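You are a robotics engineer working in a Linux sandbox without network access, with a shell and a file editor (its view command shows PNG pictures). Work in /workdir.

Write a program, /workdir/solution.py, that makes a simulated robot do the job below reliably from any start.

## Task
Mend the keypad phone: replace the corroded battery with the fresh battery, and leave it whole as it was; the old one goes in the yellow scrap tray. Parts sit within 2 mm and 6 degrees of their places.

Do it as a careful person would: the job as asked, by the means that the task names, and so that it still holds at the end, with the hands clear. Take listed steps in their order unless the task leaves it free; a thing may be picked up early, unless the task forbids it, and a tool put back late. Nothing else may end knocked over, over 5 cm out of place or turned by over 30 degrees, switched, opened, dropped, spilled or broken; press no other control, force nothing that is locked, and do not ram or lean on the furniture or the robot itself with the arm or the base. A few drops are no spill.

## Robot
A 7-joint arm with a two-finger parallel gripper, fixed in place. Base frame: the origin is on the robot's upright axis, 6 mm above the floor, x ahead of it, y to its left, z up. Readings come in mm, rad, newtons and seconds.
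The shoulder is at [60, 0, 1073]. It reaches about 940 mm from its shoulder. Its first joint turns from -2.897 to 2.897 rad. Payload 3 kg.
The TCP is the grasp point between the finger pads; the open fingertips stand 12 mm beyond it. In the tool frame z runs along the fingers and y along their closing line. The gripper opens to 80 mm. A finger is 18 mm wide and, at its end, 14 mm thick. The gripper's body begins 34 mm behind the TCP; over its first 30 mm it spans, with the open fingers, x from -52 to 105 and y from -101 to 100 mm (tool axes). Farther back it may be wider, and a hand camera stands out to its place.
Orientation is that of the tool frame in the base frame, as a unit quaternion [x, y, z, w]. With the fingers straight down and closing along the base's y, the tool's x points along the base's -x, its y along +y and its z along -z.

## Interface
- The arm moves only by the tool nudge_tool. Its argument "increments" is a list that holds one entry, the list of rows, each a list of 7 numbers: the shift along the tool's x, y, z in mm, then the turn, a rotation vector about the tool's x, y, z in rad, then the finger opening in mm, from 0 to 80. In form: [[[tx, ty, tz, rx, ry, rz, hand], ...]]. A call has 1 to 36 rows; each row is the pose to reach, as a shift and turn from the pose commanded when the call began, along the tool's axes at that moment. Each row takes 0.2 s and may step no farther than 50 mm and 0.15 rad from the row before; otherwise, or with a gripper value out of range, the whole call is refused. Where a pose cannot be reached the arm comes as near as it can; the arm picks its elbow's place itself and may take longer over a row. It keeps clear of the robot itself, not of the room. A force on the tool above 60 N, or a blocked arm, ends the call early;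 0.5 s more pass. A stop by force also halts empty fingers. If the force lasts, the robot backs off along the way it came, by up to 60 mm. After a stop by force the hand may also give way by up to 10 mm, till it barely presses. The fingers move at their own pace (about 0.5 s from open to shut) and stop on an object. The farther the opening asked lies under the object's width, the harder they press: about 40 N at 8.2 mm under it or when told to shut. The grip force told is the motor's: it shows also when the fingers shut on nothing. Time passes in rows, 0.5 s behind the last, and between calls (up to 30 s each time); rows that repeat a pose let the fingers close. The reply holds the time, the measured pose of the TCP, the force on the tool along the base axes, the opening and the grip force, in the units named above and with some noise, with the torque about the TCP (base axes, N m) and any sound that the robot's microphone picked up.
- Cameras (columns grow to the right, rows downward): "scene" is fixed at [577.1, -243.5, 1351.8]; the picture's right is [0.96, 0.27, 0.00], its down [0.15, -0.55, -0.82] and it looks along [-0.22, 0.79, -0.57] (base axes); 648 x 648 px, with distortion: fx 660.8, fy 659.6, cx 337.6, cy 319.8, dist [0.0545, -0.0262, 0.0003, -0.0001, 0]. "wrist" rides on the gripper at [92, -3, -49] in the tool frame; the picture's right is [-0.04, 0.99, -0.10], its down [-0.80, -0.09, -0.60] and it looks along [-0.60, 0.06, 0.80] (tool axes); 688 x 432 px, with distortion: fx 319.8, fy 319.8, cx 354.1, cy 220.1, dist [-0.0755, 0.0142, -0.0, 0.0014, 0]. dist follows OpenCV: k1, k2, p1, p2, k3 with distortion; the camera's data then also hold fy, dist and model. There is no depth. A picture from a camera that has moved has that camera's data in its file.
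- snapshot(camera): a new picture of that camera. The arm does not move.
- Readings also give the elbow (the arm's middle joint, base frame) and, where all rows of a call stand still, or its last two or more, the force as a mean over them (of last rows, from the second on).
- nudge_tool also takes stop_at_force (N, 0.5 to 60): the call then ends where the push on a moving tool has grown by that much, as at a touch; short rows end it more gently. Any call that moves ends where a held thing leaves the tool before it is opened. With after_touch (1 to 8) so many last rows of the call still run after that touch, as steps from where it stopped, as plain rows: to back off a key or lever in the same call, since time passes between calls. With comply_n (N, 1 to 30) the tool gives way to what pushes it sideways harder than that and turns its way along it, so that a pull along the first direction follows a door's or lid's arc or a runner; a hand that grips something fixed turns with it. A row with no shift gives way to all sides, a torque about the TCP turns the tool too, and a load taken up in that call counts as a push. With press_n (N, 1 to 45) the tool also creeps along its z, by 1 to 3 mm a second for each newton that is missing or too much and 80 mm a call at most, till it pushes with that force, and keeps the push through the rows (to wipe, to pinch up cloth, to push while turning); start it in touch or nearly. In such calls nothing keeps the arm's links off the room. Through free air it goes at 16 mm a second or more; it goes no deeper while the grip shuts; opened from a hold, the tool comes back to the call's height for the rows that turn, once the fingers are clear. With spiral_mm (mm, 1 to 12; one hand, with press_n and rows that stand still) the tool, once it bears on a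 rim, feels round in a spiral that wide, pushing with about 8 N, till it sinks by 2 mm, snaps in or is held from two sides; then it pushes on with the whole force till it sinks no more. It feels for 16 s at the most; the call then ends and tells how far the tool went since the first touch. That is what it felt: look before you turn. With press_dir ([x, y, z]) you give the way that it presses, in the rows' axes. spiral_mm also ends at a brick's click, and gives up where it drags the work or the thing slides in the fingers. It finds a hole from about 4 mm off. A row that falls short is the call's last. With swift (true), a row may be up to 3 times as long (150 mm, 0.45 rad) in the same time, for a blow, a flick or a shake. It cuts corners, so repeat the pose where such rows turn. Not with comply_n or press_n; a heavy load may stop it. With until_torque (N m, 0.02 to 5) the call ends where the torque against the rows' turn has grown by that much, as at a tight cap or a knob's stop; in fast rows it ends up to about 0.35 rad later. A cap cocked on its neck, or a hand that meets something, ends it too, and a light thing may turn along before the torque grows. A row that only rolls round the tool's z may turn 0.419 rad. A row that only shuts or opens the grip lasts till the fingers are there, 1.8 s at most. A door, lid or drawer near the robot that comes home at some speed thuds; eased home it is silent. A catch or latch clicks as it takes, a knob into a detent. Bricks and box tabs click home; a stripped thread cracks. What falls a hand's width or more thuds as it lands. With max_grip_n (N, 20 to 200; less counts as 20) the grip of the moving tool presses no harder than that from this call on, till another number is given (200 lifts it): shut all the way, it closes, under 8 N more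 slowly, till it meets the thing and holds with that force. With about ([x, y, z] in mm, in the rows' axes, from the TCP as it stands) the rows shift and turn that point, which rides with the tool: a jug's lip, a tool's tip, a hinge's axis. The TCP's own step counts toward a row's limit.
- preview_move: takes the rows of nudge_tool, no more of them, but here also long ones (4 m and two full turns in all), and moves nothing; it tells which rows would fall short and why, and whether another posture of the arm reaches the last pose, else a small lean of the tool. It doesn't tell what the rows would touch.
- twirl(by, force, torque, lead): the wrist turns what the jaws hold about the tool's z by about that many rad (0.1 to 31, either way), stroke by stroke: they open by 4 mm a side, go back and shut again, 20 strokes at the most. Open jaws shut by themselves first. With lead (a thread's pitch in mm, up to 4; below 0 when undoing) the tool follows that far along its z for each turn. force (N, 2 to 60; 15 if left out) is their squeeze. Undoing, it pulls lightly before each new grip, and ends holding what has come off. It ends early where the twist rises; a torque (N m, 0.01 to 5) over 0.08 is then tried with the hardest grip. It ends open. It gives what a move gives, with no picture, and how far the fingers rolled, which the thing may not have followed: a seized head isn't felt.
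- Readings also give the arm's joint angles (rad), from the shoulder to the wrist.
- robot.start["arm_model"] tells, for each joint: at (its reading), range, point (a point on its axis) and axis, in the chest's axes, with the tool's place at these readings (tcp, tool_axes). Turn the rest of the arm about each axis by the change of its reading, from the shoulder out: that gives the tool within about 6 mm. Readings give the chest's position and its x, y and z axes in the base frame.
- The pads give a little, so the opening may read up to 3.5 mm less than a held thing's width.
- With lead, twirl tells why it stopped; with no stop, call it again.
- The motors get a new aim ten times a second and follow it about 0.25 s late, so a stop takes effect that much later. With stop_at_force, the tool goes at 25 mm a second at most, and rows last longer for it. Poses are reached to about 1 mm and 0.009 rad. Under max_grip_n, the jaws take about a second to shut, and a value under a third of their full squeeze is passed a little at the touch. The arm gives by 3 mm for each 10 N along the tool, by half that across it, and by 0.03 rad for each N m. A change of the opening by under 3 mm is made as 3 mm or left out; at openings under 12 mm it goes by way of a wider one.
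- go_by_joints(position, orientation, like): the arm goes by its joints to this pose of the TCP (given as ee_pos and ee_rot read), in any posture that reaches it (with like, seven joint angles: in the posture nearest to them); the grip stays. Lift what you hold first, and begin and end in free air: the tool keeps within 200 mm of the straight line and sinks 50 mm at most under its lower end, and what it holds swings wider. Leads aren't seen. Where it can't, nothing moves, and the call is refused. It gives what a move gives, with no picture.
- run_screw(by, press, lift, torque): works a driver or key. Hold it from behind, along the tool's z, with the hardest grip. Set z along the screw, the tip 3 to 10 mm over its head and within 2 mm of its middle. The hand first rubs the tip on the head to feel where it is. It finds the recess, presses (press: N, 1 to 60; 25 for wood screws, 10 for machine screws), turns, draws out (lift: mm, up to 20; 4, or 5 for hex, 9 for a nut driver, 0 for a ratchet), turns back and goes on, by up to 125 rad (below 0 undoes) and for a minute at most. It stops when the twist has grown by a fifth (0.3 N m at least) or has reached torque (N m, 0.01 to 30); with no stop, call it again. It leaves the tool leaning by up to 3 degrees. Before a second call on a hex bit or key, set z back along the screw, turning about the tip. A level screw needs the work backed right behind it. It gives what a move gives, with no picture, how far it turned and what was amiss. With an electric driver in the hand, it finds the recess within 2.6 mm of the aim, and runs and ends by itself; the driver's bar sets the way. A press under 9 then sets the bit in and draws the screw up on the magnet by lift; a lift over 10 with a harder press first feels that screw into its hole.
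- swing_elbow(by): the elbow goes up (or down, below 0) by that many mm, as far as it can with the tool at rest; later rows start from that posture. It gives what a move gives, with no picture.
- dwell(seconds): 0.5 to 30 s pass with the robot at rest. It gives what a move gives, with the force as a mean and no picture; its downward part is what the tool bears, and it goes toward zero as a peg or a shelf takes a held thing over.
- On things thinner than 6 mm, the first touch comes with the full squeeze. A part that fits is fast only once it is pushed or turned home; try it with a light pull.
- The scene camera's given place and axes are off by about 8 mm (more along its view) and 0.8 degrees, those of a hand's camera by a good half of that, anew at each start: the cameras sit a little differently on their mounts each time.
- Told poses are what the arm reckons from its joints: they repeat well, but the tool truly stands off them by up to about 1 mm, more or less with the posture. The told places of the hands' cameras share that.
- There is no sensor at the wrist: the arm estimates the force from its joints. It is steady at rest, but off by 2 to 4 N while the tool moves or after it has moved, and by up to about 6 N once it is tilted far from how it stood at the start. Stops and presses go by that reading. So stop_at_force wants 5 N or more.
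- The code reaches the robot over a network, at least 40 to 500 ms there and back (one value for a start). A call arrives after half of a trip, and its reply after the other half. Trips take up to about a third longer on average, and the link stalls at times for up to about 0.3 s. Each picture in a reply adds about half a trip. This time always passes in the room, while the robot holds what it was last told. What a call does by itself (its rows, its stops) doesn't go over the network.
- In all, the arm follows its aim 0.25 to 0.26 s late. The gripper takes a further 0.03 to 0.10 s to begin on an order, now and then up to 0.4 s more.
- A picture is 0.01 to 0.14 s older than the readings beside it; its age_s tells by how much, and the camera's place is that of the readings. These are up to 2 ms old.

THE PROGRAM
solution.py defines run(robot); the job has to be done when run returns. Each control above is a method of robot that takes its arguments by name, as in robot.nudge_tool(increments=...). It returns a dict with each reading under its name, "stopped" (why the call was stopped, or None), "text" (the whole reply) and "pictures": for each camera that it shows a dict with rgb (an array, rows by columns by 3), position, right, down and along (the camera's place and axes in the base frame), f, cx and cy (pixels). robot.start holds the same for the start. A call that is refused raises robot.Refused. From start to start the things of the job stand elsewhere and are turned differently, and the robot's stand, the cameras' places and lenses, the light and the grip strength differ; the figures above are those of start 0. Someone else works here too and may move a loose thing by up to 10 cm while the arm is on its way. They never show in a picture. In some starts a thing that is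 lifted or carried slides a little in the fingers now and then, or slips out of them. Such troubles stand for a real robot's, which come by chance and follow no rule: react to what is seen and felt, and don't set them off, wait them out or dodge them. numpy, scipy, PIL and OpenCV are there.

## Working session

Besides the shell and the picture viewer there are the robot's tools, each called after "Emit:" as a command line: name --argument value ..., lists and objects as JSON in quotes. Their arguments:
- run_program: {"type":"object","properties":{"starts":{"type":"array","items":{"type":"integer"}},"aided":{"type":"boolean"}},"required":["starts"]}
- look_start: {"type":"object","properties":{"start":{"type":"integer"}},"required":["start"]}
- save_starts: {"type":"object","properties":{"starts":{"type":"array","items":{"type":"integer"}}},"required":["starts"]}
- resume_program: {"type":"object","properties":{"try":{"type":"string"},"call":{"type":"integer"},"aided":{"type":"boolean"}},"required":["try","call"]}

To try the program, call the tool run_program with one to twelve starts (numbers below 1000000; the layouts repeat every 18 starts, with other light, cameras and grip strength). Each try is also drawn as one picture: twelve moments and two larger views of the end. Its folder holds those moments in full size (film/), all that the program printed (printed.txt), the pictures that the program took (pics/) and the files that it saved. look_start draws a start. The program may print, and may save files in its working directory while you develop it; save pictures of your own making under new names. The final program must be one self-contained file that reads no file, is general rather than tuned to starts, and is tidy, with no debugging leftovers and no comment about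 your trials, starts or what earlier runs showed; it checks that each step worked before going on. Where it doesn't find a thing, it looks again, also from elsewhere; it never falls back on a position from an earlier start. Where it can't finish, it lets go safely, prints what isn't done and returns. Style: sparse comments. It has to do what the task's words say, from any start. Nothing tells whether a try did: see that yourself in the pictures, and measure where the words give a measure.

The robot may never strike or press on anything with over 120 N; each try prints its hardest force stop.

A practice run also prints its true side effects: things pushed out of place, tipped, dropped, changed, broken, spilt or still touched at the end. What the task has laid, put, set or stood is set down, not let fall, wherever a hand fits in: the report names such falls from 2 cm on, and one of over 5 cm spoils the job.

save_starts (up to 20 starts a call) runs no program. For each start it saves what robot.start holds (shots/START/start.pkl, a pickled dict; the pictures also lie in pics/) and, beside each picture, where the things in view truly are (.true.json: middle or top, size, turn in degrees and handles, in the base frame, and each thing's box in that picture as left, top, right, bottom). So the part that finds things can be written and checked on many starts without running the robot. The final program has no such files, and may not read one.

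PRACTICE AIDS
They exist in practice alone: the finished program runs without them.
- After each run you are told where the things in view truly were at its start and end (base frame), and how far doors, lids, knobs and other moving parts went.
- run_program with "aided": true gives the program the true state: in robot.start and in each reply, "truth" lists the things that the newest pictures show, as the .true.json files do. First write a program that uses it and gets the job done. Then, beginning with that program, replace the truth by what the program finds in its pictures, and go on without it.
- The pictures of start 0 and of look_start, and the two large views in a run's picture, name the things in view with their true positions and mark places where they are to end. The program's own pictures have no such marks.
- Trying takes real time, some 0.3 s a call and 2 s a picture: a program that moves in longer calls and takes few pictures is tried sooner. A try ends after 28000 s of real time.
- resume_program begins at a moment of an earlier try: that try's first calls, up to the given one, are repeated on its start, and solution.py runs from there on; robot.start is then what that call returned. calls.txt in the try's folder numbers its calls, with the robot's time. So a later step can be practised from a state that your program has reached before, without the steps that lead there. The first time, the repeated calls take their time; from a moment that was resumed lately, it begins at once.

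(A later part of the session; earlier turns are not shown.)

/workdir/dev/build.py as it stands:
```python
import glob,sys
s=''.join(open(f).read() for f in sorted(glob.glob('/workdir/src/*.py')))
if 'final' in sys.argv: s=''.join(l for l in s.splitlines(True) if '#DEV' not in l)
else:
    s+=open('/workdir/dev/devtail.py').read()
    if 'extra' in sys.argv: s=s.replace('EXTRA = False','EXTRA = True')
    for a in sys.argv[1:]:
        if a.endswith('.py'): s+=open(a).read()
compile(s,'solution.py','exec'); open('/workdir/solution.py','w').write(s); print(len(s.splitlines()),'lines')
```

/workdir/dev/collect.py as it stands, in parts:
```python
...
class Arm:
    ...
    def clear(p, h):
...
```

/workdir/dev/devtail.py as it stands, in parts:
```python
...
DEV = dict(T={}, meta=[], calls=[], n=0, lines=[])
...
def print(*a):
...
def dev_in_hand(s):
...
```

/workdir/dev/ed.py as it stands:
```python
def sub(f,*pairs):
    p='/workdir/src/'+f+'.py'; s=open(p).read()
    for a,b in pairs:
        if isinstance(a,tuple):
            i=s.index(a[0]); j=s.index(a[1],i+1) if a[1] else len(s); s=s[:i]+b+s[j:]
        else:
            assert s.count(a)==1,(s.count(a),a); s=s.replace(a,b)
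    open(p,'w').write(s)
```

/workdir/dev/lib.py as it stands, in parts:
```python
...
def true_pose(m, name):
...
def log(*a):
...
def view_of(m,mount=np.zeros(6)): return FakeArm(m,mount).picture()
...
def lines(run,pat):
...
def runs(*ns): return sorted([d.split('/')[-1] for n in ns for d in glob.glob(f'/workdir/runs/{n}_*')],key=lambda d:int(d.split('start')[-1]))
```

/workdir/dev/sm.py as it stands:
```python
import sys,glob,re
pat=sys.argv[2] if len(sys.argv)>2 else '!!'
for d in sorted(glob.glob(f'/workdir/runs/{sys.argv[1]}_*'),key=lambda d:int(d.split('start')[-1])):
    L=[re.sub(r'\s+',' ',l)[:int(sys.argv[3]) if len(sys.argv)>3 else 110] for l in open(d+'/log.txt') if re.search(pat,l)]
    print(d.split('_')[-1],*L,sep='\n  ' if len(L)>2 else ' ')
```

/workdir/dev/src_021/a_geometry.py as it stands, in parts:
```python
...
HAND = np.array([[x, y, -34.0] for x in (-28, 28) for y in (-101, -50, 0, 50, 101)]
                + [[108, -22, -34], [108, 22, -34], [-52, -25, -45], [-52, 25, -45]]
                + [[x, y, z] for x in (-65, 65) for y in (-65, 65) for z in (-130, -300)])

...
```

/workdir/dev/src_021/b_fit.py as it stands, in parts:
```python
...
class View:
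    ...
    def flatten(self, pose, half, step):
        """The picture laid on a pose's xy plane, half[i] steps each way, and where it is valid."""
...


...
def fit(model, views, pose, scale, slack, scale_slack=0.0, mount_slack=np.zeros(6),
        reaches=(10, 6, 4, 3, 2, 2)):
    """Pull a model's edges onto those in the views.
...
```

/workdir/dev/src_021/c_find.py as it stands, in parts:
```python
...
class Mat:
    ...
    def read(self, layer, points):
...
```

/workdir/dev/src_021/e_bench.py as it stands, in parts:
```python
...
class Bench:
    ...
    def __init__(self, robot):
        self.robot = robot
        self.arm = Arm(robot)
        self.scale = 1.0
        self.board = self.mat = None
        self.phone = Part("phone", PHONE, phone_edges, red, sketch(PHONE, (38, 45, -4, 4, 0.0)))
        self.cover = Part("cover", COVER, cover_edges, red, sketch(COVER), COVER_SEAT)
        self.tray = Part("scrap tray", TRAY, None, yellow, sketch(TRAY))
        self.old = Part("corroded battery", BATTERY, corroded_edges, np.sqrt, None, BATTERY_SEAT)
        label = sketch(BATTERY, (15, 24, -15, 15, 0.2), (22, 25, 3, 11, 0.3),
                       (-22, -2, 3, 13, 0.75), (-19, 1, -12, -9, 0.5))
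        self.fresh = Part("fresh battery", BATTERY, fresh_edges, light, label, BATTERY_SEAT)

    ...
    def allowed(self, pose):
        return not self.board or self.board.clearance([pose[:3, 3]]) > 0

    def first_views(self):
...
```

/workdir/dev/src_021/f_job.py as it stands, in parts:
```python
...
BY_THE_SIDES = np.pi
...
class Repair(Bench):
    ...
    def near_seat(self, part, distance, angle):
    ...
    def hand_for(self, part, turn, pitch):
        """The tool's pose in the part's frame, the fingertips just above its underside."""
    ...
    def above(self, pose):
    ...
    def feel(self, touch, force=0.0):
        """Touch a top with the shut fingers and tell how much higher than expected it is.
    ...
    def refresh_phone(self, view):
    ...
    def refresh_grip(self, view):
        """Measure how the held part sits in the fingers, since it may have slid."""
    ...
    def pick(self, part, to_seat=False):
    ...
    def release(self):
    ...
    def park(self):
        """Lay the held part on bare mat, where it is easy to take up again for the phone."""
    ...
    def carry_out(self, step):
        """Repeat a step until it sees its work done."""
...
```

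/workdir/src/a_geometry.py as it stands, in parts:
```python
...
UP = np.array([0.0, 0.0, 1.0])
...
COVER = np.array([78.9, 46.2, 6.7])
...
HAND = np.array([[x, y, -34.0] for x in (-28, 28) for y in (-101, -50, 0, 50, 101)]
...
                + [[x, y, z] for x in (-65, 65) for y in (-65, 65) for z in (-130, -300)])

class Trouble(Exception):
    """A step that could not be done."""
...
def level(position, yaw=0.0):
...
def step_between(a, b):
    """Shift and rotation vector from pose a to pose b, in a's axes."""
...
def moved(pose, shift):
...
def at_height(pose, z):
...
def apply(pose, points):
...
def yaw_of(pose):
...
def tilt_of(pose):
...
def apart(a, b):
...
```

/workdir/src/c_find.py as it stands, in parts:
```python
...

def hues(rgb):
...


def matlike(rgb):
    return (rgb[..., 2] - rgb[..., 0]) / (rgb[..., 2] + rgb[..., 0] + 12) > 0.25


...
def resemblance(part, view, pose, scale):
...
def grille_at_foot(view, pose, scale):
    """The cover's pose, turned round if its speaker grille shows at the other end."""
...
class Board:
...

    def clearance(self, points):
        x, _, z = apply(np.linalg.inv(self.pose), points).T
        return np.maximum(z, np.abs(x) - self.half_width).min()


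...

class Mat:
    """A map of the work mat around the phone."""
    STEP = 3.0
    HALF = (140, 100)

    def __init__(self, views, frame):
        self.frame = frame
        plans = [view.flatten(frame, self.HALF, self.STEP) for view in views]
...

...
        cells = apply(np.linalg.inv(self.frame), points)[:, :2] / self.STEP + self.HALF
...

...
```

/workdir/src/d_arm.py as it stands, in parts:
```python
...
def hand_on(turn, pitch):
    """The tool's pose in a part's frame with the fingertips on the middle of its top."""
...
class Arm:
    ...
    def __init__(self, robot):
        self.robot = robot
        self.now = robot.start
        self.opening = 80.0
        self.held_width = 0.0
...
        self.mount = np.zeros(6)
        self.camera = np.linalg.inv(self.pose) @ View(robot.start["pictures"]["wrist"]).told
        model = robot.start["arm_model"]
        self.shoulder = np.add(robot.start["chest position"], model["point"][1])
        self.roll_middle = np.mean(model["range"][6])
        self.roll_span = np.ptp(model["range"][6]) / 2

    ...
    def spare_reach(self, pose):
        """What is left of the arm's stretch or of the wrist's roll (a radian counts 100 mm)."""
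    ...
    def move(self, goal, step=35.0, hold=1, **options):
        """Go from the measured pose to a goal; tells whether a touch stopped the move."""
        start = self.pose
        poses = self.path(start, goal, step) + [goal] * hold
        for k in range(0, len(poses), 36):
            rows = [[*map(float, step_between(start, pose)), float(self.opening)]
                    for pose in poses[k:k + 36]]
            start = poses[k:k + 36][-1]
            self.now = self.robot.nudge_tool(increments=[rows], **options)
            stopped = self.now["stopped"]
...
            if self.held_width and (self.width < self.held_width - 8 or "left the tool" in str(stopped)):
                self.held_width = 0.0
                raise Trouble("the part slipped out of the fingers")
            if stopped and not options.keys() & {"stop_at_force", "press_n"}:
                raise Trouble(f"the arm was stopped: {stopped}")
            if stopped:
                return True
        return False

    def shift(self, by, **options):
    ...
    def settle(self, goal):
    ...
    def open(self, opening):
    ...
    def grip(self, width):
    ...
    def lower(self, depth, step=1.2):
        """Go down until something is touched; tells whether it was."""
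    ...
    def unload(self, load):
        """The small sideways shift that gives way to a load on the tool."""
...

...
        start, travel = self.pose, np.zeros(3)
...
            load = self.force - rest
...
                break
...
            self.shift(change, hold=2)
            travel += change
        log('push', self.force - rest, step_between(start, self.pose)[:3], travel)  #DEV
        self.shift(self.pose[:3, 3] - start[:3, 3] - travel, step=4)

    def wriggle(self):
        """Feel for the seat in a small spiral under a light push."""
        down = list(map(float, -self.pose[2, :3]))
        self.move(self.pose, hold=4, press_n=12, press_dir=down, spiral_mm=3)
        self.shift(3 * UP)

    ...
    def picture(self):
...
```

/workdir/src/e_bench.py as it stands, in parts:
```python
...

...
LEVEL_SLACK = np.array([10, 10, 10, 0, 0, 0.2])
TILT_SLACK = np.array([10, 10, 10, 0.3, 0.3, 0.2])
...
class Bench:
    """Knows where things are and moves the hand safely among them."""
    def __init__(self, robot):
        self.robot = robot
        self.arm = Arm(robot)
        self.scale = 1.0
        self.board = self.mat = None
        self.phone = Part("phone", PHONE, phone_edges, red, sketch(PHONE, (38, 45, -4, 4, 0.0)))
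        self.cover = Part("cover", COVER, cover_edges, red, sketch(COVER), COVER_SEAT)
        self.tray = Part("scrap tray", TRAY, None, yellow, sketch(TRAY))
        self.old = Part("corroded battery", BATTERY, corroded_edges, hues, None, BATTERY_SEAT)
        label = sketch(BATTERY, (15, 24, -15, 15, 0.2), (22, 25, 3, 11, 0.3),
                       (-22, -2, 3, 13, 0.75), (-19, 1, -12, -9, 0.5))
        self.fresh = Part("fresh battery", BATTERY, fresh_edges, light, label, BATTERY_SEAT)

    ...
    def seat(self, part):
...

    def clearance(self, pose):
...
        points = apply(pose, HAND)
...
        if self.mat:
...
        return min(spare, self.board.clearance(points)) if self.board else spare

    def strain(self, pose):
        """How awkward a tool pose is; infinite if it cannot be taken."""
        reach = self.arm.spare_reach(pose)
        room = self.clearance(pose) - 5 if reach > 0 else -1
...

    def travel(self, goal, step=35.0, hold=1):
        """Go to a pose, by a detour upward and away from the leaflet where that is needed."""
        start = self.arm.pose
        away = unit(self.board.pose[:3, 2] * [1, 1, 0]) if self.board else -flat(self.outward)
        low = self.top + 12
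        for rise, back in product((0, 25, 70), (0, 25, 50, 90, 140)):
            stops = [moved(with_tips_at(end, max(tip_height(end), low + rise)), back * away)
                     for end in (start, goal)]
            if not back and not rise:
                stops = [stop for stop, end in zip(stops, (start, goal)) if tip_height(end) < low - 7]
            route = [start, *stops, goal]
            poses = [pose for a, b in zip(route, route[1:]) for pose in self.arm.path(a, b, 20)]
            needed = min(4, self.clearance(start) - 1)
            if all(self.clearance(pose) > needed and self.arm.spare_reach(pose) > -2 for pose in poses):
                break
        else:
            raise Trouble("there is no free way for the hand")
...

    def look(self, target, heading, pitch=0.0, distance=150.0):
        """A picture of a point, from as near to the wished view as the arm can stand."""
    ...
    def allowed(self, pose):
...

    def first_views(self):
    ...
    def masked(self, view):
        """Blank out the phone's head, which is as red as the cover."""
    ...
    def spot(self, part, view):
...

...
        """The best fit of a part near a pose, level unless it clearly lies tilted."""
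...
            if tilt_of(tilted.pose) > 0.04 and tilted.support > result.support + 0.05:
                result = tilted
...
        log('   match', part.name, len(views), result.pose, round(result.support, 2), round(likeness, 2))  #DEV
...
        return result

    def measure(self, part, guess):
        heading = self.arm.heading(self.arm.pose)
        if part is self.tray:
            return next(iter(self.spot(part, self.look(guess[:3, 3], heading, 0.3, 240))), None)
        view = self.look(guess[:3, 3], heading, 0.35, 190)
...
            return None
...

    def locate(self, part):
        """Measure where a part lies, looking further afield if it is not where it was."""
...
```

```bash
cd /workdir/dev && cp -r ../src /workdir/dev/src_021 && cat > z2.py <<'E'
from ed import sub
sub('a_geometry',
 ("""                + [[108, -22, -34], [108, 22, -34], [-52, -25, -45], [-52, 25, -45]]
""","""                + [[x, y, z] for x, z in ((108, -34), (68, -34), (-52, -45)) for y in (-24, 24)]
"""))
sub('c_find',
 ('''def matlike(rgb):''','''def hues(rgb):
    r, g, b = np.moveaxis(np.log(rgb + 12), -1, 0)
    return np.stack([8 * (r - g), 2 * (r + g) - 4 * b], -1)


def matlike(rgb):'''),
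 (('class Mat:',None),'''class Mat:
    """A map of the work mat around the phone."""
    STEP = 3.0
    HALF = (140, 100)

    def __init__(self, views, frame):
        self.frame = frame
        plans = [view.flatten(frame, self.HALF, self.STEP) for view in views]
        bare = ndimage.median_filter(np.any([matlike(rgb) & valid for rgb, valid in plans], axis=0), 3)
        labels, count = ndimage.label(ndimage.binary_opening(bare, iterations=2))
        if not count:
            raise Trouble("the work mat is nowhere to be seen")
        bare = labels == 1 + np.bincount(labels.ravel())[1:].argmax()
        self.free = ndimage.distance_transform_edt(bare) * self.STEP
        centre, size, degrees = cv2.minAreaRect(cv2.findNonZero(bare.astype(np.uint8)))
        centre = np.r_[np.subtract(centre, self.HALF) * self.STEP, 0]
        self.pose = frame @ level(centre, np.radians(degrees + 90 * (size[0] < size[1])))
        self.half_size = np.sort(size)[::-1] * self.STEP / 2
        log('mat', step_between(frame, self.pose), self.half_size)  #DEV

    def room(self, points):
        """How far bare mat extends around each point."""
        cells = apply(np.linalg.inv(self.frame), points)[:, :2] / self.STEP + self.HALF
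        return ndimage.map_coordinates(self.free, cells.T[::-1], order=1)

    def outside(self, points):
        """How far each point lies past the mat's ends and past its sides."""
        return np.abs(apply(np.linalg.inv(self.pose), points)[..., :2]) - self.half_size


'''))
sub('d_arm',
 ("""        self.held_width = 0.0
        self.mount""","""        self.held_width = 0.0
        self.clicked = False
        self.mount"""),
 ("""            stopped = self.now["stopped"]
""","""            stopped = self.now["stopped"]
            self.clicked |= "snap" in str(self.now.get("heard"))
"""),
 (('    def push(self','    def wriggle'),'''    def push(self, rest, force, until_click=0.0):
        """Press down from a touch, harder while a click is awaited, then ease off again."""
        start, travel = self.pose, np.zeros(3)
        for _ in range(32):
            load = self.force - rest
            missing = max(force, 0.0 if self.clicked else until_click) - load[2]
            if missing < 1 or np.linalg.norm(step_between(start, self.pose)[:3]) > 5:
                break
            change = self.unload(load) - min(1.6, missing / 2.5 + 0.3) * UP
            self.shift(change, hold=2)
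            travel += change
        log('push', self.force - rest, step_between(start, self.pose)[:3], travel)  #DEV
        self.shift(self.pose[:3, 3] - start[:3, 3] - travel, step=4)

'''))
sub('e_bench',
 ("corroded_edges, np.sqrt,","corroded_edges, hues,"),
 (('    def clearance(self','    def travel'),'''    def clearance(self, pose):
        """How far the hand's body is from the things on the bench."""
        points = apply(pose, HAND)
        floor = np.full(len(points), self.table + 22)
        if self.mat:
            floor[self.mat.room(points) > 15] = self.table + 8
            floor[self.mat.outside(points)[:, 0] > 70] = self.table + TALL_THINGS
        floor[np.linalg.norm(points[:, :2] - self.phone.pose[:2, 3], axis=1) < 85] = self.top
        spare = (points[:, 2] - floor).min()
        return min(spare, self.board.clearance(points)) if self.board else spare

    def strain(self, pose):
        """How awkward a tool pose is; infinite if it cannot be taken."""
        reach = self.arm.spare_reach(pose)
        room = self.clearance(pose) - 5 if reach > 0 else -1
        return max(0, 1 - reach / 16) + max(0, 0.5 - room / 24) if room > 0 else np.inf

'''),
 ("LEVEL_SLACK = np.array","TALL_THINGS = 160.0\nLEVEL_SLACK = np.array"),
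 ("""        return not self.board or self.board.clearance([pose[:3, 3]]) > 0
""","""        before_board = not self.board or self.board.clearance([pose[:3, 3]]) > 0
        return before_board and (not self.mat or self.mat.outside(pose[:3, 3]).max() < 50)
"""),
 (('    def match(self','    def locate'),'''    def match(self, part, views, pose, reaches=(10, 6, 4, 3, 2, 2)):
        """The best fit of a part near a pose, level unless it clearly lies tilted."""
        start = level(pose[:3, 3], yaw_of(pose))
        result = fit(part.edges, views, start, self.scale, LEVEL_SLACK, reaches=reaches)
        for start in (result.pose, pose):
            tilted = fit(part.edges, views, start, self.scale, TILT_SLACK, reaches=reaches)
            if tilt_of(tilted.pose) > 0.04 and tilted.support > result.support + 0.05:
                result = tilted
        likeness = max(resemblance(part, view, result.pose, self.scale) for view in views[-2:])
        log('   match', part.name, len(views), result.pose, round(result.support, 2), round(likeness, 2))  #DEV
        result.support *= likeness > 0.65
        return result

    def measure(self, part, guess):
        heading = self.arm.heading(self.arm.pose)
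        if part is self.tray:
            return next(iter(self.spot(part, self.look(guess[:3, 3], heading, 0.3, 240))), None)
        view = self.look(guess[:3, 3], heading, 0.35, 190)
        rough = max((self.match(part, [view], pose) for pose in self.spot(part, view)),
                    key=lambda result: result.support, default=None)
        if not rough or rough.support < 0.4:
            return None
        pose = grille_at_foot(view, rough.pose, self.scale) if part is self.cover else rough.pose
        views = [self.look(pose[:3, 3], yaw_of(pose) + np.pi, pitch, 135) for pitch in (0.5, 0.0)]
        fine = self.match(part, [view, *map(self.masked, views)], pose, (20, 14, 9, 6, 4, 3, 2, 2))
        return fine.pose if fine.support > 0.6 else None

'''))
E
python3 z2.py; python3 sm.py 021 'match .* 3 ' 200 | grep match | awk '{print $3, $(NF-1), $NF}' | sort -k2 -n | head -24 | tr '\n' ';'; echo; python3 sm.py 021 ' in hand \[' 200 | grep 'in hand' | awk '{print $NF}' | sort -n | head -20 | tr '\n' ' '
cat > t10.py <<'E'
from lib import *
import lib, pickle, sys
lib.VERBOSE=False
C=pickle.load(open('calib.pkl','rb'))
class B(Bench):
    def __init__(s):
        lib.Arm=lambda r:None; Bench.__init__(s,None)
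for run in runs(*sys.argv[1:]):
    M=load(run); pose,s,mount=C[run]
    b=B(); b.phone.pose=pose; b.scale=s
    b.mat=Mat([view_of(m,mount) for m in M[1:4]],at_height(pose,b.table))
    T=M[-1]['truth']
    print(run,'mat',step_between(pose,b.mat.pose)[[0,1,5]],b.mat.half_size, {n:b.mat.outside(np.array(x['centre'])).round().tolist() for n,x in T.items() if 'micro' in n or n in('battery rest','yellow scrap tray')})
    L=lines(run,'old in bay')
    if L:
        v=view_of(M[L[0][0]],mount); seen=fit(corroded_edges,[v],b.seat(b.old),s,LEVEL_SLACK/5); b.old.pattern=hues(v.flatten(seen.pose,(25,15),s)[0])
    for k,x,l in lines(run,r'match .* 3 \[')[:7]:
        part=b.cover if 'cover' in l else b.old if 'corr' in l else b.fresh
        V=[b.masked(view_of(M[i],mount)) for i in (k-2,k-1,k)]
        R=[b.match(part,V[:1],p) for p in b.spot(part,V[0])]
        if not R: print('   none',k,part.name); continue
        r=max(R,key=lambda r:r.support)
        f=b.match(part,V,r.pose,(20,14,9,6,4,3,2,2))
        tp=true_pose(M[k],{'cover':'battery cover'}.get(part.name,part.name)); e=step_between(tp,f.pose)*[1,1,1,57,57,57]
        if f.support<0.8 or np.abs(e[:3]).max()>1.3: print('  ',k,part.name,[round(q.support,2) for q in R],round(f.support,2),e)
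E
python3 t10.py 019 021
```

```text
corroded 0.23 0.07;corroded 0.32 0.6;cover 0.34 -0.08;corroded 0.38 -0.33;fresh 0.38 0.38;fresh 0.5 0.94;corroded 0.67 0.95;corroded 0.78 0.62;corroded 0.79 0.58;cover 0.79 0.97;corroded 0.8 0.88;corroded 0.81 0.6;corroded 0.82 0.56;corroded 0.82 0.63;corroded 0.82 0.9;corroded 0.83 0.98;corroded 0.84 0.59;cover 0.84 0.95;fresh 0.84 0.94;fresh 0.84 0.96;corroded 0.85 0.61;corroded 0.86 0.57;corroded 0.86 0.61;corroded 0.86 0.93;
0.49 0.67 0.85 0.85 0.87 0.88 0.89 0.89 0.89 0.9 0.9 0.9 0.93 0.94 0.94 0.94 0.94 0.94 0.95 0.95 019_start0 mat [ 19.5  -21.     3.14] [307.5 168. ] {'battery rest': [-197.0, -88.0], 'yellow scrap tray': [-114.0, -145.0]}
021_start1 mat [ 19.5  -21.     3.14] [307.5 168. ] {'yellow scrap tray': [-109.0, -152.0], 'battery rest': [-90.0, -27.0]}
   26 corroded battery [np.float64(1.0), np.float64(0.0), np.float64(0.0)] 0.91 [-0.2  -0.43 -1.53  0.    0.    0.54]
021_start2 mat [ 21.   -21.     3.14] [309. 168.] {'yellow scrap tray': [-140.0, -154.0], 'battery rest': [-116.0, -134.0]}
   24 corroded battery [np.float64(0.97), np.float64(0.0), np.float64(0.0)] 0.93 [ 0.58  0.86 -1.88  0.    0.   -0.15]
   35 fresh battery [np.float64(0.99), np.float64(0.74), np.float64(0.52)] 0.9 [ 0.51  0.43 -1.91  0.    0.    0.2 ]
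021_start3 mat [ 19.5 -21.    0. ] [307.5 168. ] {'yellow scrap tray': [-111.0, -156.0], 'battery rest': [-124.0, -119.0]}
   46 cover [np.float64(0.88), np.float64(0.69), np.float64(0.94)] 0.0 [ 92.02 130.29  16.87  -3.8   -4.77   1.1 ]
021_start4 mat [ 19.5  -21.     3.14] [307.5 168. ] {'yellow scrap tray': [-143.0, -161.0], 'battery rest': [-95.0, -155.0]}
   24 corroded battery [np.float64(0.97), np.float64(0.0), np.float64(0.0)] 0.0 [ 25.28  17.68  13.79  24.42 -14.5   -9.  ]
021_start5 mat [ 21.   -21.     3.14] [306. 165.] {'yellow scrap tray': [-73.0, -95.0], 'battery rest': [-153.0, -158.0]}
021_start6 mat [ 19.5  -21.     3.14] [307.5 168. ] {'yellow scrap tray': [-113.0, -168.0], 'battery rest': [-87.0, -58.0]}
   14 cover [np.float64(1.0)] 0.95 [  1.42  -0.33   0.31   0.     0.   179.02]
   32 fresh battery [np.float64(0.97), np.float64(0.0), np.float64(0.0)] 0.96 [ 1.1  -0.72 -4.31  1.22 11.42 -0.44]
   43 cover [np.float64(1.0)] 0.0 [ 65.12 -25.46   0.73   0.     0.   172.19]
019_start7 mat [ 19.5 -21.   -0. ] [307.5 168. ] {'battery rest': [-115.0, -152.0], 'yellow scrap tray': [-96.0, -133.0]}
   42 corroded battery [np.float64(0.97)] 0.87 [-0.66 -0.54 -1.36  0.    0.   -0.38]
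021_start8 mat [ 21. -21.   0.] [306. 168.] {'battery rest': [-114.0, -143.0], 'yellow scrap tray': [-118.0, -96.0]}
   28 corroded battery [np.float64(0.93), np.float64(0.0), np.float64(0.0)] 0.77 [ -1.35   0.28  -3.08   0.48 -18.6    0.25]
   38 corroded battery [np.float64(0.94), np.float64(0.0), np.float64(0.0)] 0.84 [ -1.43   0.42  -3.67  -0.23 -18.52   0.41]
   49 corroded battery [np.float64(0.93), np.float64(0.0), np.float64(0.0)] 0.74 [ -1.43   0.28  -2.94   0.21 -18.78   0.27]
   59 corroded battery [np.float64(0.93), np.float64(0.0), np.float64(0.0)] 0.79 [ -1.48   0.39  -3.4   -0.5  -18.38   0.33]
   69 corroded battery [np.float64(0.92), np.float64(0.0), np.float64(0.0)] 0.8 [ -1.24   0.21  -3.12  -0.56 -18.92   0.22]
   80 corroded battery [np.float64(0.92), np.float64(0.0), np.float64(0.0)] 0.76 [ -1.54   0.34  -3.     0.29 -18.72   0.28]
021_start9 mat [ 19.5  -19.5    3.14] [307.5 169.5] {'battery rest': [-112.0, -40.0], 'yellow scrap tray': [-102.0, -163.0]}
021_start10 mat [ 19.5 -21.   -0. ] [307.5 168. ] {'battery rest': [-136.0, -121.0], 'yellow scrap tray': [-130.0, -165.0]}
   24 corroded battery [np.float64(0.97), np.float64(0.0), np.float64(0.0)] 0.9 [ 0.62 -0.16 -1.52  0.    0.   -0.2 ]
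021_start14 mat [ 19.5  -21.     3.14] [307.5 168. ] {'battery rest': [-87.0, -140.0], 'yellow scrap tray': [-137.0, -160.0]}
   27 fresh battery [np.float64(1.0), np.float64(0.0), np.float64(0.0)] 1.0 [ 0.66  0.05  2.    0.    0.   -0.14]
021_start16 mat [ 19.5 -21.   -0. ] [307.5 168. ] {'battery rest': [-197.0, -68.0], 'yellow scrap tray': [-137.0, -152.0]}
021_start17 mat [ 19.5  -13.5    3.14] [307.5 160.5] {'yellow scrap tray': [-146.0, -150.0], 'battery rest': [-100.0, -127.0]}
   24 corroded battery [np.float64(0.97), np.float64(0.0), np.float64(0.0)] 0.72 [ 0.03 -0.02 -0.6   0.    0.   -0.32]
```

```bash
cd /workdir/dev && cat > z3.py <<'E'
from ed import sub
sub('e_bench',
 ("[:, 0] > 70]","[:, 0] > 50]"),
 ("result.support *= likeness > 0.65","result.support *= likeness if likeness > 0.65 else 0.0"),
 ("rough.support < 0.4:","rough.support < 0.35:"),
 ("fine.support > 0.6 else","fine.support > 0.55 else"))
sub('f_job',
 ("FLUSH = 0.7\n","PROUD = 0.85\n"),
 ("""        self.seat_touch = {}
""","""        self.seat_pitch = {}
        self.pushed_home = None
"""),
 ("(1.1 - part.size[2] * self.scale) * UP)","-0.78 * part.size[2] * self.scale * UP)"),
 (("    def feel(self","    def head_in"),""),
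 ("if best.support < 0.45:","if best.support < 0.55:"),
 (("        elif not self.match(part, [view], part.pose):","        grasp = part.pose @ self.hand_for"),
 '''            self.seat_pitch[part.size[0]] = pitch
        else:
            seen = fit(part.edges, [view], part.pose, self.scale, [1, 1, 0.3, 0.01, 0.01, 0.02])
            log('   still there', step_between(part.pose, seen.pose) * [1, 1, 1, 57, 57, 57], seen.support)  #DEV
            if seen.support < 0.55 or apart(seen.pose, part.pose) > 2.5:
                raise Trouble(f"the {part.name} has moved")
        self.failed_grasps.append((part, turn))
'''),
 ("""        self.failed_grasps.clear()
""","""        self.failed_grasps.clear()
        self.pushed_home = None
"""),
 ("abs(head.pose[2, 3] - self.top) < 2:","head.pose[2, 3] < self.top + 2:"),
 ("arm.push(14, rest)","arm.push(rest, 15)"),
 ("self.mat.read(self.mat.room, points).min()","self.mat.room(points).min()"),
 ("self.hand_for(part, BY_THE_SIDES, 0.0))","self.hand_for(part, BY_THE_SIDES, self.seat_pitch[part.size[0]]))"),
 (("    def insert(self","    def take_off_cover"),'''    def line_up(self):
        """Bring the held part just above its seat; gives the tool's pose with the part home."""
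        arm, part = self.arm, self.held
        for height in (10, 10) if part is self.cover else (5, 3.5):
            view = arm.picture()
            self.refresh_grip(view)
            self.refresh_phone(view)
            goal = self.seat(part) @ np.linalg.inv(self.grip)
            if arm.spare_reach(goal) < 0 or self.clearance(goal) < 3:
                raise Trouble(f"the {part.name} has turned in the fingers")
            arm.settle(at_height(goal, arm.pose[2, 3]))
            arm.settle(moved(goal, height * UP))
        return goal

    def push_in(self, goal):
        """Lower the held part into its seat and push; tells whether it went home."""
        arm = self.arm
        rest, arm.clicked = arm.force, False
        arm.move(goal, step=1.5, hold=2, stop_at_force=7)
        log('   lowered', step_between(goal, arm.pose) * [1, 1, 1, 57, 57, 57], arm.force - rest)  #DEV
        if self.held is self.cover:
            on_rim = arm.pose[2, 3] < goal[2, 3] + 3
            arm.push(rest, 18, 48 * on_rim)
        else:
            arm.push(rest, 10)
        log('   pushed', step_between(goal, arm.pose) * [1, 1, 1, 57, 57, 57], arm.force - rest)  #DEV
        return arm.clicked if self.held is self.cover else arm.pose[2, 3] < goal[2, 3] + PROUD

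    def insert(self):
        arm, part = self.arm, self.held
        goal = self.seat(part) @ np.linalg.inv(self.grip)
        if self.grip[0, 0] < 0.5 or self.strain(goal) == np.inf:
            return self.park()
        self.travel(self.above(goal), step=25, hold=2)
        goal = self.line_up()
        home = self.push_in(goal)
        if not home and part is self.fresh:
            arm.wriggle()
            home = self.push_in(at_height(arm.pose, goal[2, 3]))
        dev_in_hand(self)  #DEV
        self.release()
        self.pushed_home = part if home else None

    def press_cover(self):
        """Press on the cover with the shut fingers; tells whether it clicked home."""
        arm = self.arm
        touch = self.cover.pose @ hand_on(BY_THE_SIDES, self.seat_pitch[COVER[0]])
        self.travel(self.above(touch))
        arm.open(0)
        rest, arm.clicked = arm.force, False
        if arm.lower(14):
            arm.push(rest, 18, 48)
        arm.move(self.above(touch), step=8)
        return arm.clicked

    def refit(self, part):
        """Bring a part to its seat, unless it has been pushed home and is seen lying there."""
        self.locate(part)
        log('   off seat', step_between(self.seat(part), part.pose) * [1, 1, 1, 57, 57, 57])  #DEV
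        if self.near_seat(part, 1.8, 0.05) and tilt_of(part.pose) < 0.05:
            if self.pushed_home is part or part is self.cover and self.press_cover():
                return True
        self.pick(part, to_seat=True)
        self.insert()
        return False

'''),
 ("self.refit(self.fresh, self.seat_touch[self.old], 15)","self.refit(self.fresh)"),
 ("self.refit(self.cover, self.seat_touch[self.cover], 46)","self.refit(self.cover)"),
 ('''    def free_hand(self):''','''    def stand_back(self):
        self.look(self.phone.pose[:3, 3], self.outward, 0.1, 300)
        return True

    def free_hand(self):'''),
 ("        repair.look(repair.phone.pose[:3, 3], repair.outward, 0.1, 300)\n","        repair.carry_out(repair.stand_back)\n"),
)
E
python3 z3.py && python3 build.py
```

```text
1336 lines
```

Emit:
run_program --starts '[1,2,8,16,11,12,13,15,17,10]' --aided true

```text
start 1: the program ran to its end; ended at 422 s after 270 calls; force stops 0; side effects: none; picture: runs/022_start1/film.png
truly, at the start (base frame, mm): fresh battery middle [201.0, 851.0, 754.0], turned -42.0 degrees; red keypad phone middle [277.0, 631.0, 762.0], turned -39.0 degrees; battery cover middle [265.0, 641.0, 766.0], turned -39.0 degrees; scrap top [443.0, 489.0, 741.0], turned -37.0 degrees; eye cup middle [499.0, 317.0, 745.0], turned -52.0 degrees; eye cup middle [541.0, 245.0, 745.0], turned -10.0 degrees; yellow scrap tray middle [443.0, 489.0, 749.0], turned -37.0 degrees; optical head middle [688.0, 387.0, 808.0], turned -28.0 degrees; stop collar middle [619.0, 135.0, 744.0], turned -7.0 degrees
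truly, at the end (base frame, mm): red keypad phone middle [277.0, 631.0, 762.0], turned -39.0 degrees; battery cover middle [265.0, 641.0, 766.0], turned -39.0 degrees; corroded battery middle [441.0, 490.0, 743.0], turned -40.0 degrees; scrap top [443.0, 489.0, 741.0], turned -37.0 degrees; yellow scrap tray middle [443.0, 489.0, 749.0], turned -37.0 degrees; battery rest middle [199.0, 849.0, 744.0], turned -29.0 degrees; leaflet middle [488.0, 848.0, 869.0], turned -35.0 degrees; eye cup middle [499.0, 317.0, 745.0], turned -52.0 degrees
[270] The phone is mended.
calls 270 pics 52 cpu 9

start 2: the program ran to its end; ended at 271 s after 194 calls; force stops 0; side effects: none; picture: runs/022_start2/film.png
truly, at the start (base frame, mm): fresh battery middle [839.0, -310.0, 754.0], turned 157.0 degrees; red keypad phone middle [696.0, -407.0, 760.0], turned -141.0 degrees; battery cover middle [707.0, -398.0, 764.0], turned -141.0 degrees; scrap top [527.0, -501.0, 740.0], turned -152.0 degrees; yellow scrap tray middle [527.0, -501.0, 748.0], turned -152.0 degrees
truly, at the end (base frame, mm): red keypad phone middle [696.0, -407.0, 760.0], turned -141.0 degrees; battery cover middle [707.0, -398.0, 764.0], turned -140.0 degrees; corroded battery middle [530.0, -500.0, 742.0], turned -150.0 degrees; scrap top [527.0, -501.0, 740.0], turned -152.0 degrees; battery rest middle [837.0, -309.0, 744.0], turned -170.0 degrees; yellow scrap tray middle [527.0, -501.0, 748.0], turned -152.0 degrees; leaflet middle [746.0, -653.0, 869.0], turned -140.0 degrees
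[194] The phone is mended.
calls 194 pics 46 cpu 8

start 8: the program ran to its end; ended at 260 s after 202 calls; force stops 0; side effects: none; picture: runs/022_start8/film.png
truly, at the start (base frame, mm): fresh battery middle [454.0, 589.0, 761.0], turned 145.0 degrees; red keypad phone middle [285.0, 712.0, 768.0], turned -38.0 degrees; battery cover middle [274.0, 721.0, 771.0], turned -38.0 degrees; scrap top [96.0, 742.0, 748.0], turned -14.0 degrees; eye cup middle [506.0, 363.0, 753.0], turned -74.0 degrees; stop collar middle [669.0, 242.0, 751.0], turned -45.0 degrees; eye cup middle [673.0, 334.0, 753.0], turned 5.0 degrees; optical head middle [724.0, 442.0, 809.0], turned -81.0 degrees; focus arm middle [851.0, 319.0, 775.0], turned -33.0 degrees
truly, at the end (base frame, mm): red keypad phone middle [285.0, 712.0, 768.0], turned -38.0 degrees; battery cover middle [274.0, 721.0, 771.0], turned -38.0 degrees; corroded battery middle [94.0, 744.0, 750.0], turned -40.0 degrees; scrap top [96.0, 742.0, 748.0], turned -14.0 degrees; yellow scrap tray middle [96.0, 742.0, 757.0], turned -14.0 degrees; battery rest middle [455.0, 584.0, 751.0], turned -50.0 degrees; leaflet middle [462.0, 865.0, 876.0], turned -49.0 degrees; eye cup middle [506.0, 363.0, 753.0], turned -74.0 degrees
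[99] Trouble: the part slipped out of the fingers.
[202] The phone is mended.
calls 202 pics 46 cpu 8

start 16: the program ran to its end; ended at 301 s after 226 calls; force stops 0; side effects: none; picture: runs/022_start16/film.png
truly, at the start (base frame, mm): fresh battery middle [144.0, 732.0, 763.0], turned 148.0 degrees; red keypad phone middle [292.0, 761.0, 769.0], turned -41.0 degrees; battery cover middle [281.0, 770.0, 773.0], turned -41.0 degrees; scrap top [432.0, 633.0, 749.0], turned -36.0 degrees; battery rest middle [144.0, 728.0, 752.0], turned -47.0 degrees
truly, at the end (base frame, mm): red keypad phone middle [292.0, 761.0, 769.0], turned -41.0 degrees; battery cover middle [281.0, 770.0, 773.0], turned -41.0 degrees; corroded battery middle [429.0, 632.0, 751.0], turned -40.0 degrees; scrap top [432.0, 633.0, 749.0], turned -36.0 degrees; battery rest middle [144.0, 728.0, 752.0], turned -47.0 degrees; yellow scrap tray middle [432.0, 633.0, 757.0], turned -36.0 degrees; leaflet middle [417.0, 988.0, 877.0], turned -52.0 degrees
[102] Trouble: the part slipped out of the fingers.
[226] The phone is mended.
calls 226 pics 48 cpu 9

start 11: the program ran to its end; ended at 273 s after 188 calls; force stops 0; side effects: none; picture: runs/022_start11/film.png
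truly, at the start (base frame, mm): fresh battery middle [5.0, 716.0, 756.0], turned 167.0 degrees; red keypad phone middle [230.0, 684.0, 763.0], turned -39.0 degrees; battery cover middle [218.0, 694.0, 766.0], turned -39.0 degrees; scrap top [358.0, 568.0, 741.0], turned -30.0 degrees; optical head middle [591.0, 375.0, 808.0], turned -23.0 degrees; eye cup middle [507.0, 264.0, 745.0], turned -23.0 degrees; eye cup middle [444.0, 348.0, 745.0], turned -52.0 degrees; stop collar middle [620.0, 263.0, 744.0], turned -42.0 degrees; focus arm middle [739.0, 282.0, 771.0], turned 13.0 degrees
truly, at the end (base frame, mm): red keypad phone middle [230.0, 684.0, 763.0], turned -39.0 degrees; battery cover middle [218.0, 694.0, 766.0], turned -40.0 degrees; corroded battery middle [356.0, 570.0, 744.0], turned -30.0 degrees; scrap top [358.0, 568.0, 741.0], turned -30.0 degrees; yellow scrap tray middle [358.0, 568.0, 749.0], turned -30.0 degrees; battery rest middle [9.0, 715.0, 745.0], turned -17.0 degrees; leaflet middle [424.0, 829.0, 869.0], turned -34.0 degrees
[188] The phone is mended.
calls 188 pics 42 cpu 7

start 12: the program ran to its end; ended at 220 s after 177 calls; force stops 0; side effects: none; picture: runs/022_start12/film.png
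truly, at the start (base frame, mm): fresh battery middle [534.0, 409.0, 757.0], turned 120.0 degrees; red keypad phone middle [410.0, 541.0, 763.0], turned -46.0 degrees; battery cover middle [401.0, 551.0, 767.0], turned -46.0 degrees; scrap top [238.0, 647.0, 744.0], turned -47.0 degrees; eye cup middle [595.0, 143.0, 750.0], turned -84.0 degrees; eye cup middle [655.0, 73.0, 750.0], turned -75.0 degrees; battery rest middle [531.0, 412.0, 747.0], turned -43.0 degrees; stop collar middle [720.0, 98.0, 747.0], turned -57.0 degrees
truly, at the end (base frame, mm): red keypad phone middle [410.0, 541.0, 763.0], turned -46.0 degrees; battery cover middle [401.0, 551.0, 767.0], turned -46.0 degrees; corroded battery middle [238.0, 648.0, 746.0], turned -50.0 degrees; scrap top [238.0, 647.0, 744.0], turned -47.0 degrees; yellow scrap tray middle [238.0, 647.0, 752.0], turned -47.0 degrees; leaflet middle [620.0, 598.0, 873.0], turned -53.0 degrees; battery rest middle [531.0, 412.0, 747.0], turned -43.0 degrees
[66] Trouble: the part slipped out of the fingers.
[177] The phone is mended.
calls 177 pics 41 cpu 8

start 13: the program ran to its end; ended at 288 s after 190 calls; force stops 0; side effects: none; picture: runs/022_start13/film.png
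truly, at the start (base frame, mm): fresh battery middle [192.0, 612.0, 758.0], turned 136.0 degrees; red keypad phone middle [380.0, 616.0, 765.0], turned -44.0 degrees; battery cover middle [370.0, 626.0, 769.0], turned -44.0 degrees; scrap top [513.0, 451.0, 744.0], turned -39.0 degrees; battery rest middle [188.0, 610.0, 748.0], turned -34.0 degrees
truly, at the end (base frame, mm): red keypad phone middle [380.0, 616.0, 765.0], turned -44.0 degrees; battery cover middle [370.0, 626.0, 769.0], turned -44.0 degrees; corroded battery middle [542.0, 444.0, 747.0], turned -46.0 degrees; scrap top [513.0, 451.0, 744.0], turned -39.0 degrees; battery rest middle [188.0, 610.0, 748.0], turned -34.0 degrees; yellow scrap tray middle [513.0, 451.0, 753.0], turned -39.0 degrees; leaflet middle [642.0, 789.0, 873.0], turned -38.0 degrees
[190] The phone is mended.
calls 190 pics 46 cpu 9

start 15: the program ran to its end; ended at 228 s after 182 calls; force stops 0; side effects: none; picture: runs/022_start15/film.png
truly, at the start (base frame, mm): fresh battery middle [259.0, 680.0, 757.0], turned 152.0 degrees; red keypad phone middle [406.0, 608.0, 765.0], turned -48.0 degrees; battery cover middle [396.0, 619.0, 768.0], turned -48.0 degrees; scrap top [533.0, 435.0, 744.0], turned -31.0 degrees; battery rest middle [260.0, 682.0, 747.0], turned -55.0 degrees
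truly, at the end (base frame, mm): red keypad phone middle [406.0, 608.0, 765.0], turned -48.0 degrees; battery cover middle [396.0, 619.0, 768.0], turned -49.0 degrees; corroded battery middle [532.0, 436.0, 746.0], turned -60.0 degrees; scrap top [533.0, 435.0, 744.0], turned -31.0 degrees; battery rest middle [260.0, 682.0, 747.0], turned -55.0 degrees; yellow scrap tray middle [533.0, 435.0, 752.0], turned -31.0 degrees; leaflet middle [533.0, 806.0, 873.0], turned -30.0 degrees
[182] The phone is mended.
calls 182 pics 46 cpu 8

start 17: the program ran to its end; ended at 367 s after 248 calls; force stops 0; side effects: none; picture: runs/022_start17/film.png
truly, at the start (base frame, mm): fresh battery middle [254.0, 745.0, 757.0], turned 133.0 degrees; red keypad phone middle [381.0, 610.0, 763.0], turned -40.0 degrees; battery cover middle [370.0, 619.0, 766.0], turned -40.0 degrees; scrap top [504.0, 475.0, 743.0], turned -45.0 degrees; yellow scrap tray middle [504.0, 475.0, 752.0], turned -45.0 degrees
truly, at the end (base frame, mm): red keypad phone middle [381.0, 610.0, 763.0], turned -40.0 degrees; battery cover middle [370.0, 619.0, 766.0], turned -40.0 degrees; corroded battery middle [503.0, 476.0, 746.0], turned -50.0 degrees; scrap top [504.0, 475.0, 743.0], turned -45.0 degrees; yellow scrap tray middle [504.0, 475.0, 752.0], turned -45.0 degrees; leaflet middle [566.0, 745.0, 872.0], turned -25.0 degrees; battery rest middle [250.0, 746.0, 747.0], turned -53.0 degrees
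[99] Trouble: the fresh battery cannot be set down there.
[248] The phone is mended.
calls 248 pics 52 cpu 9

start 10: the program ran to its end; ended at 303 s after 186 calls; force stops 0; side effects: none; picture: runs/022_start10/film.png
truly, at the start (base frame, mm): fresh battery middle [265.0, 664.0, 751.0], turned 86.0 degrees; red keypad phone middle [348.0, 532.0, 758.0], turned -46.0 degrees; battery cover middle [338.0, 543.0, 761.0], turned -46.0 degrees; scrap top [468.0, 373.0, 737.0], turned -27.0 degrees; battery rest middle [262.0, 660.0, 741.0], turned -66.0 degrees; leaflet middle [481.0, 683.0, 866.0], turned -42.0 degrees
truly, at the end (base frame, mm): red keypad phone middle [348.0, 532.0, 758.0], turned -46.0 degrees; battery cover middle [338.0, 543.0, 761.0], turned -46.0 degrees; corroded battery middle [467.0, 374.0, 740.0], turned -60.0 degrees; scrap top [468.0, 373.0, 737.0], turned -27.0 degrees; battery rest middle [262.0, 660.0, 741.0], turned -66.0 degrees; leaflet middle [481.0, 683.0, 866.0], turned -42.0 degrees; yellow scrap tray middle [468.0, 373.0, 746.0], turned -27.0 degrees
[186] The phone is mended.
calls 186 pics 46 cpu 8
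```

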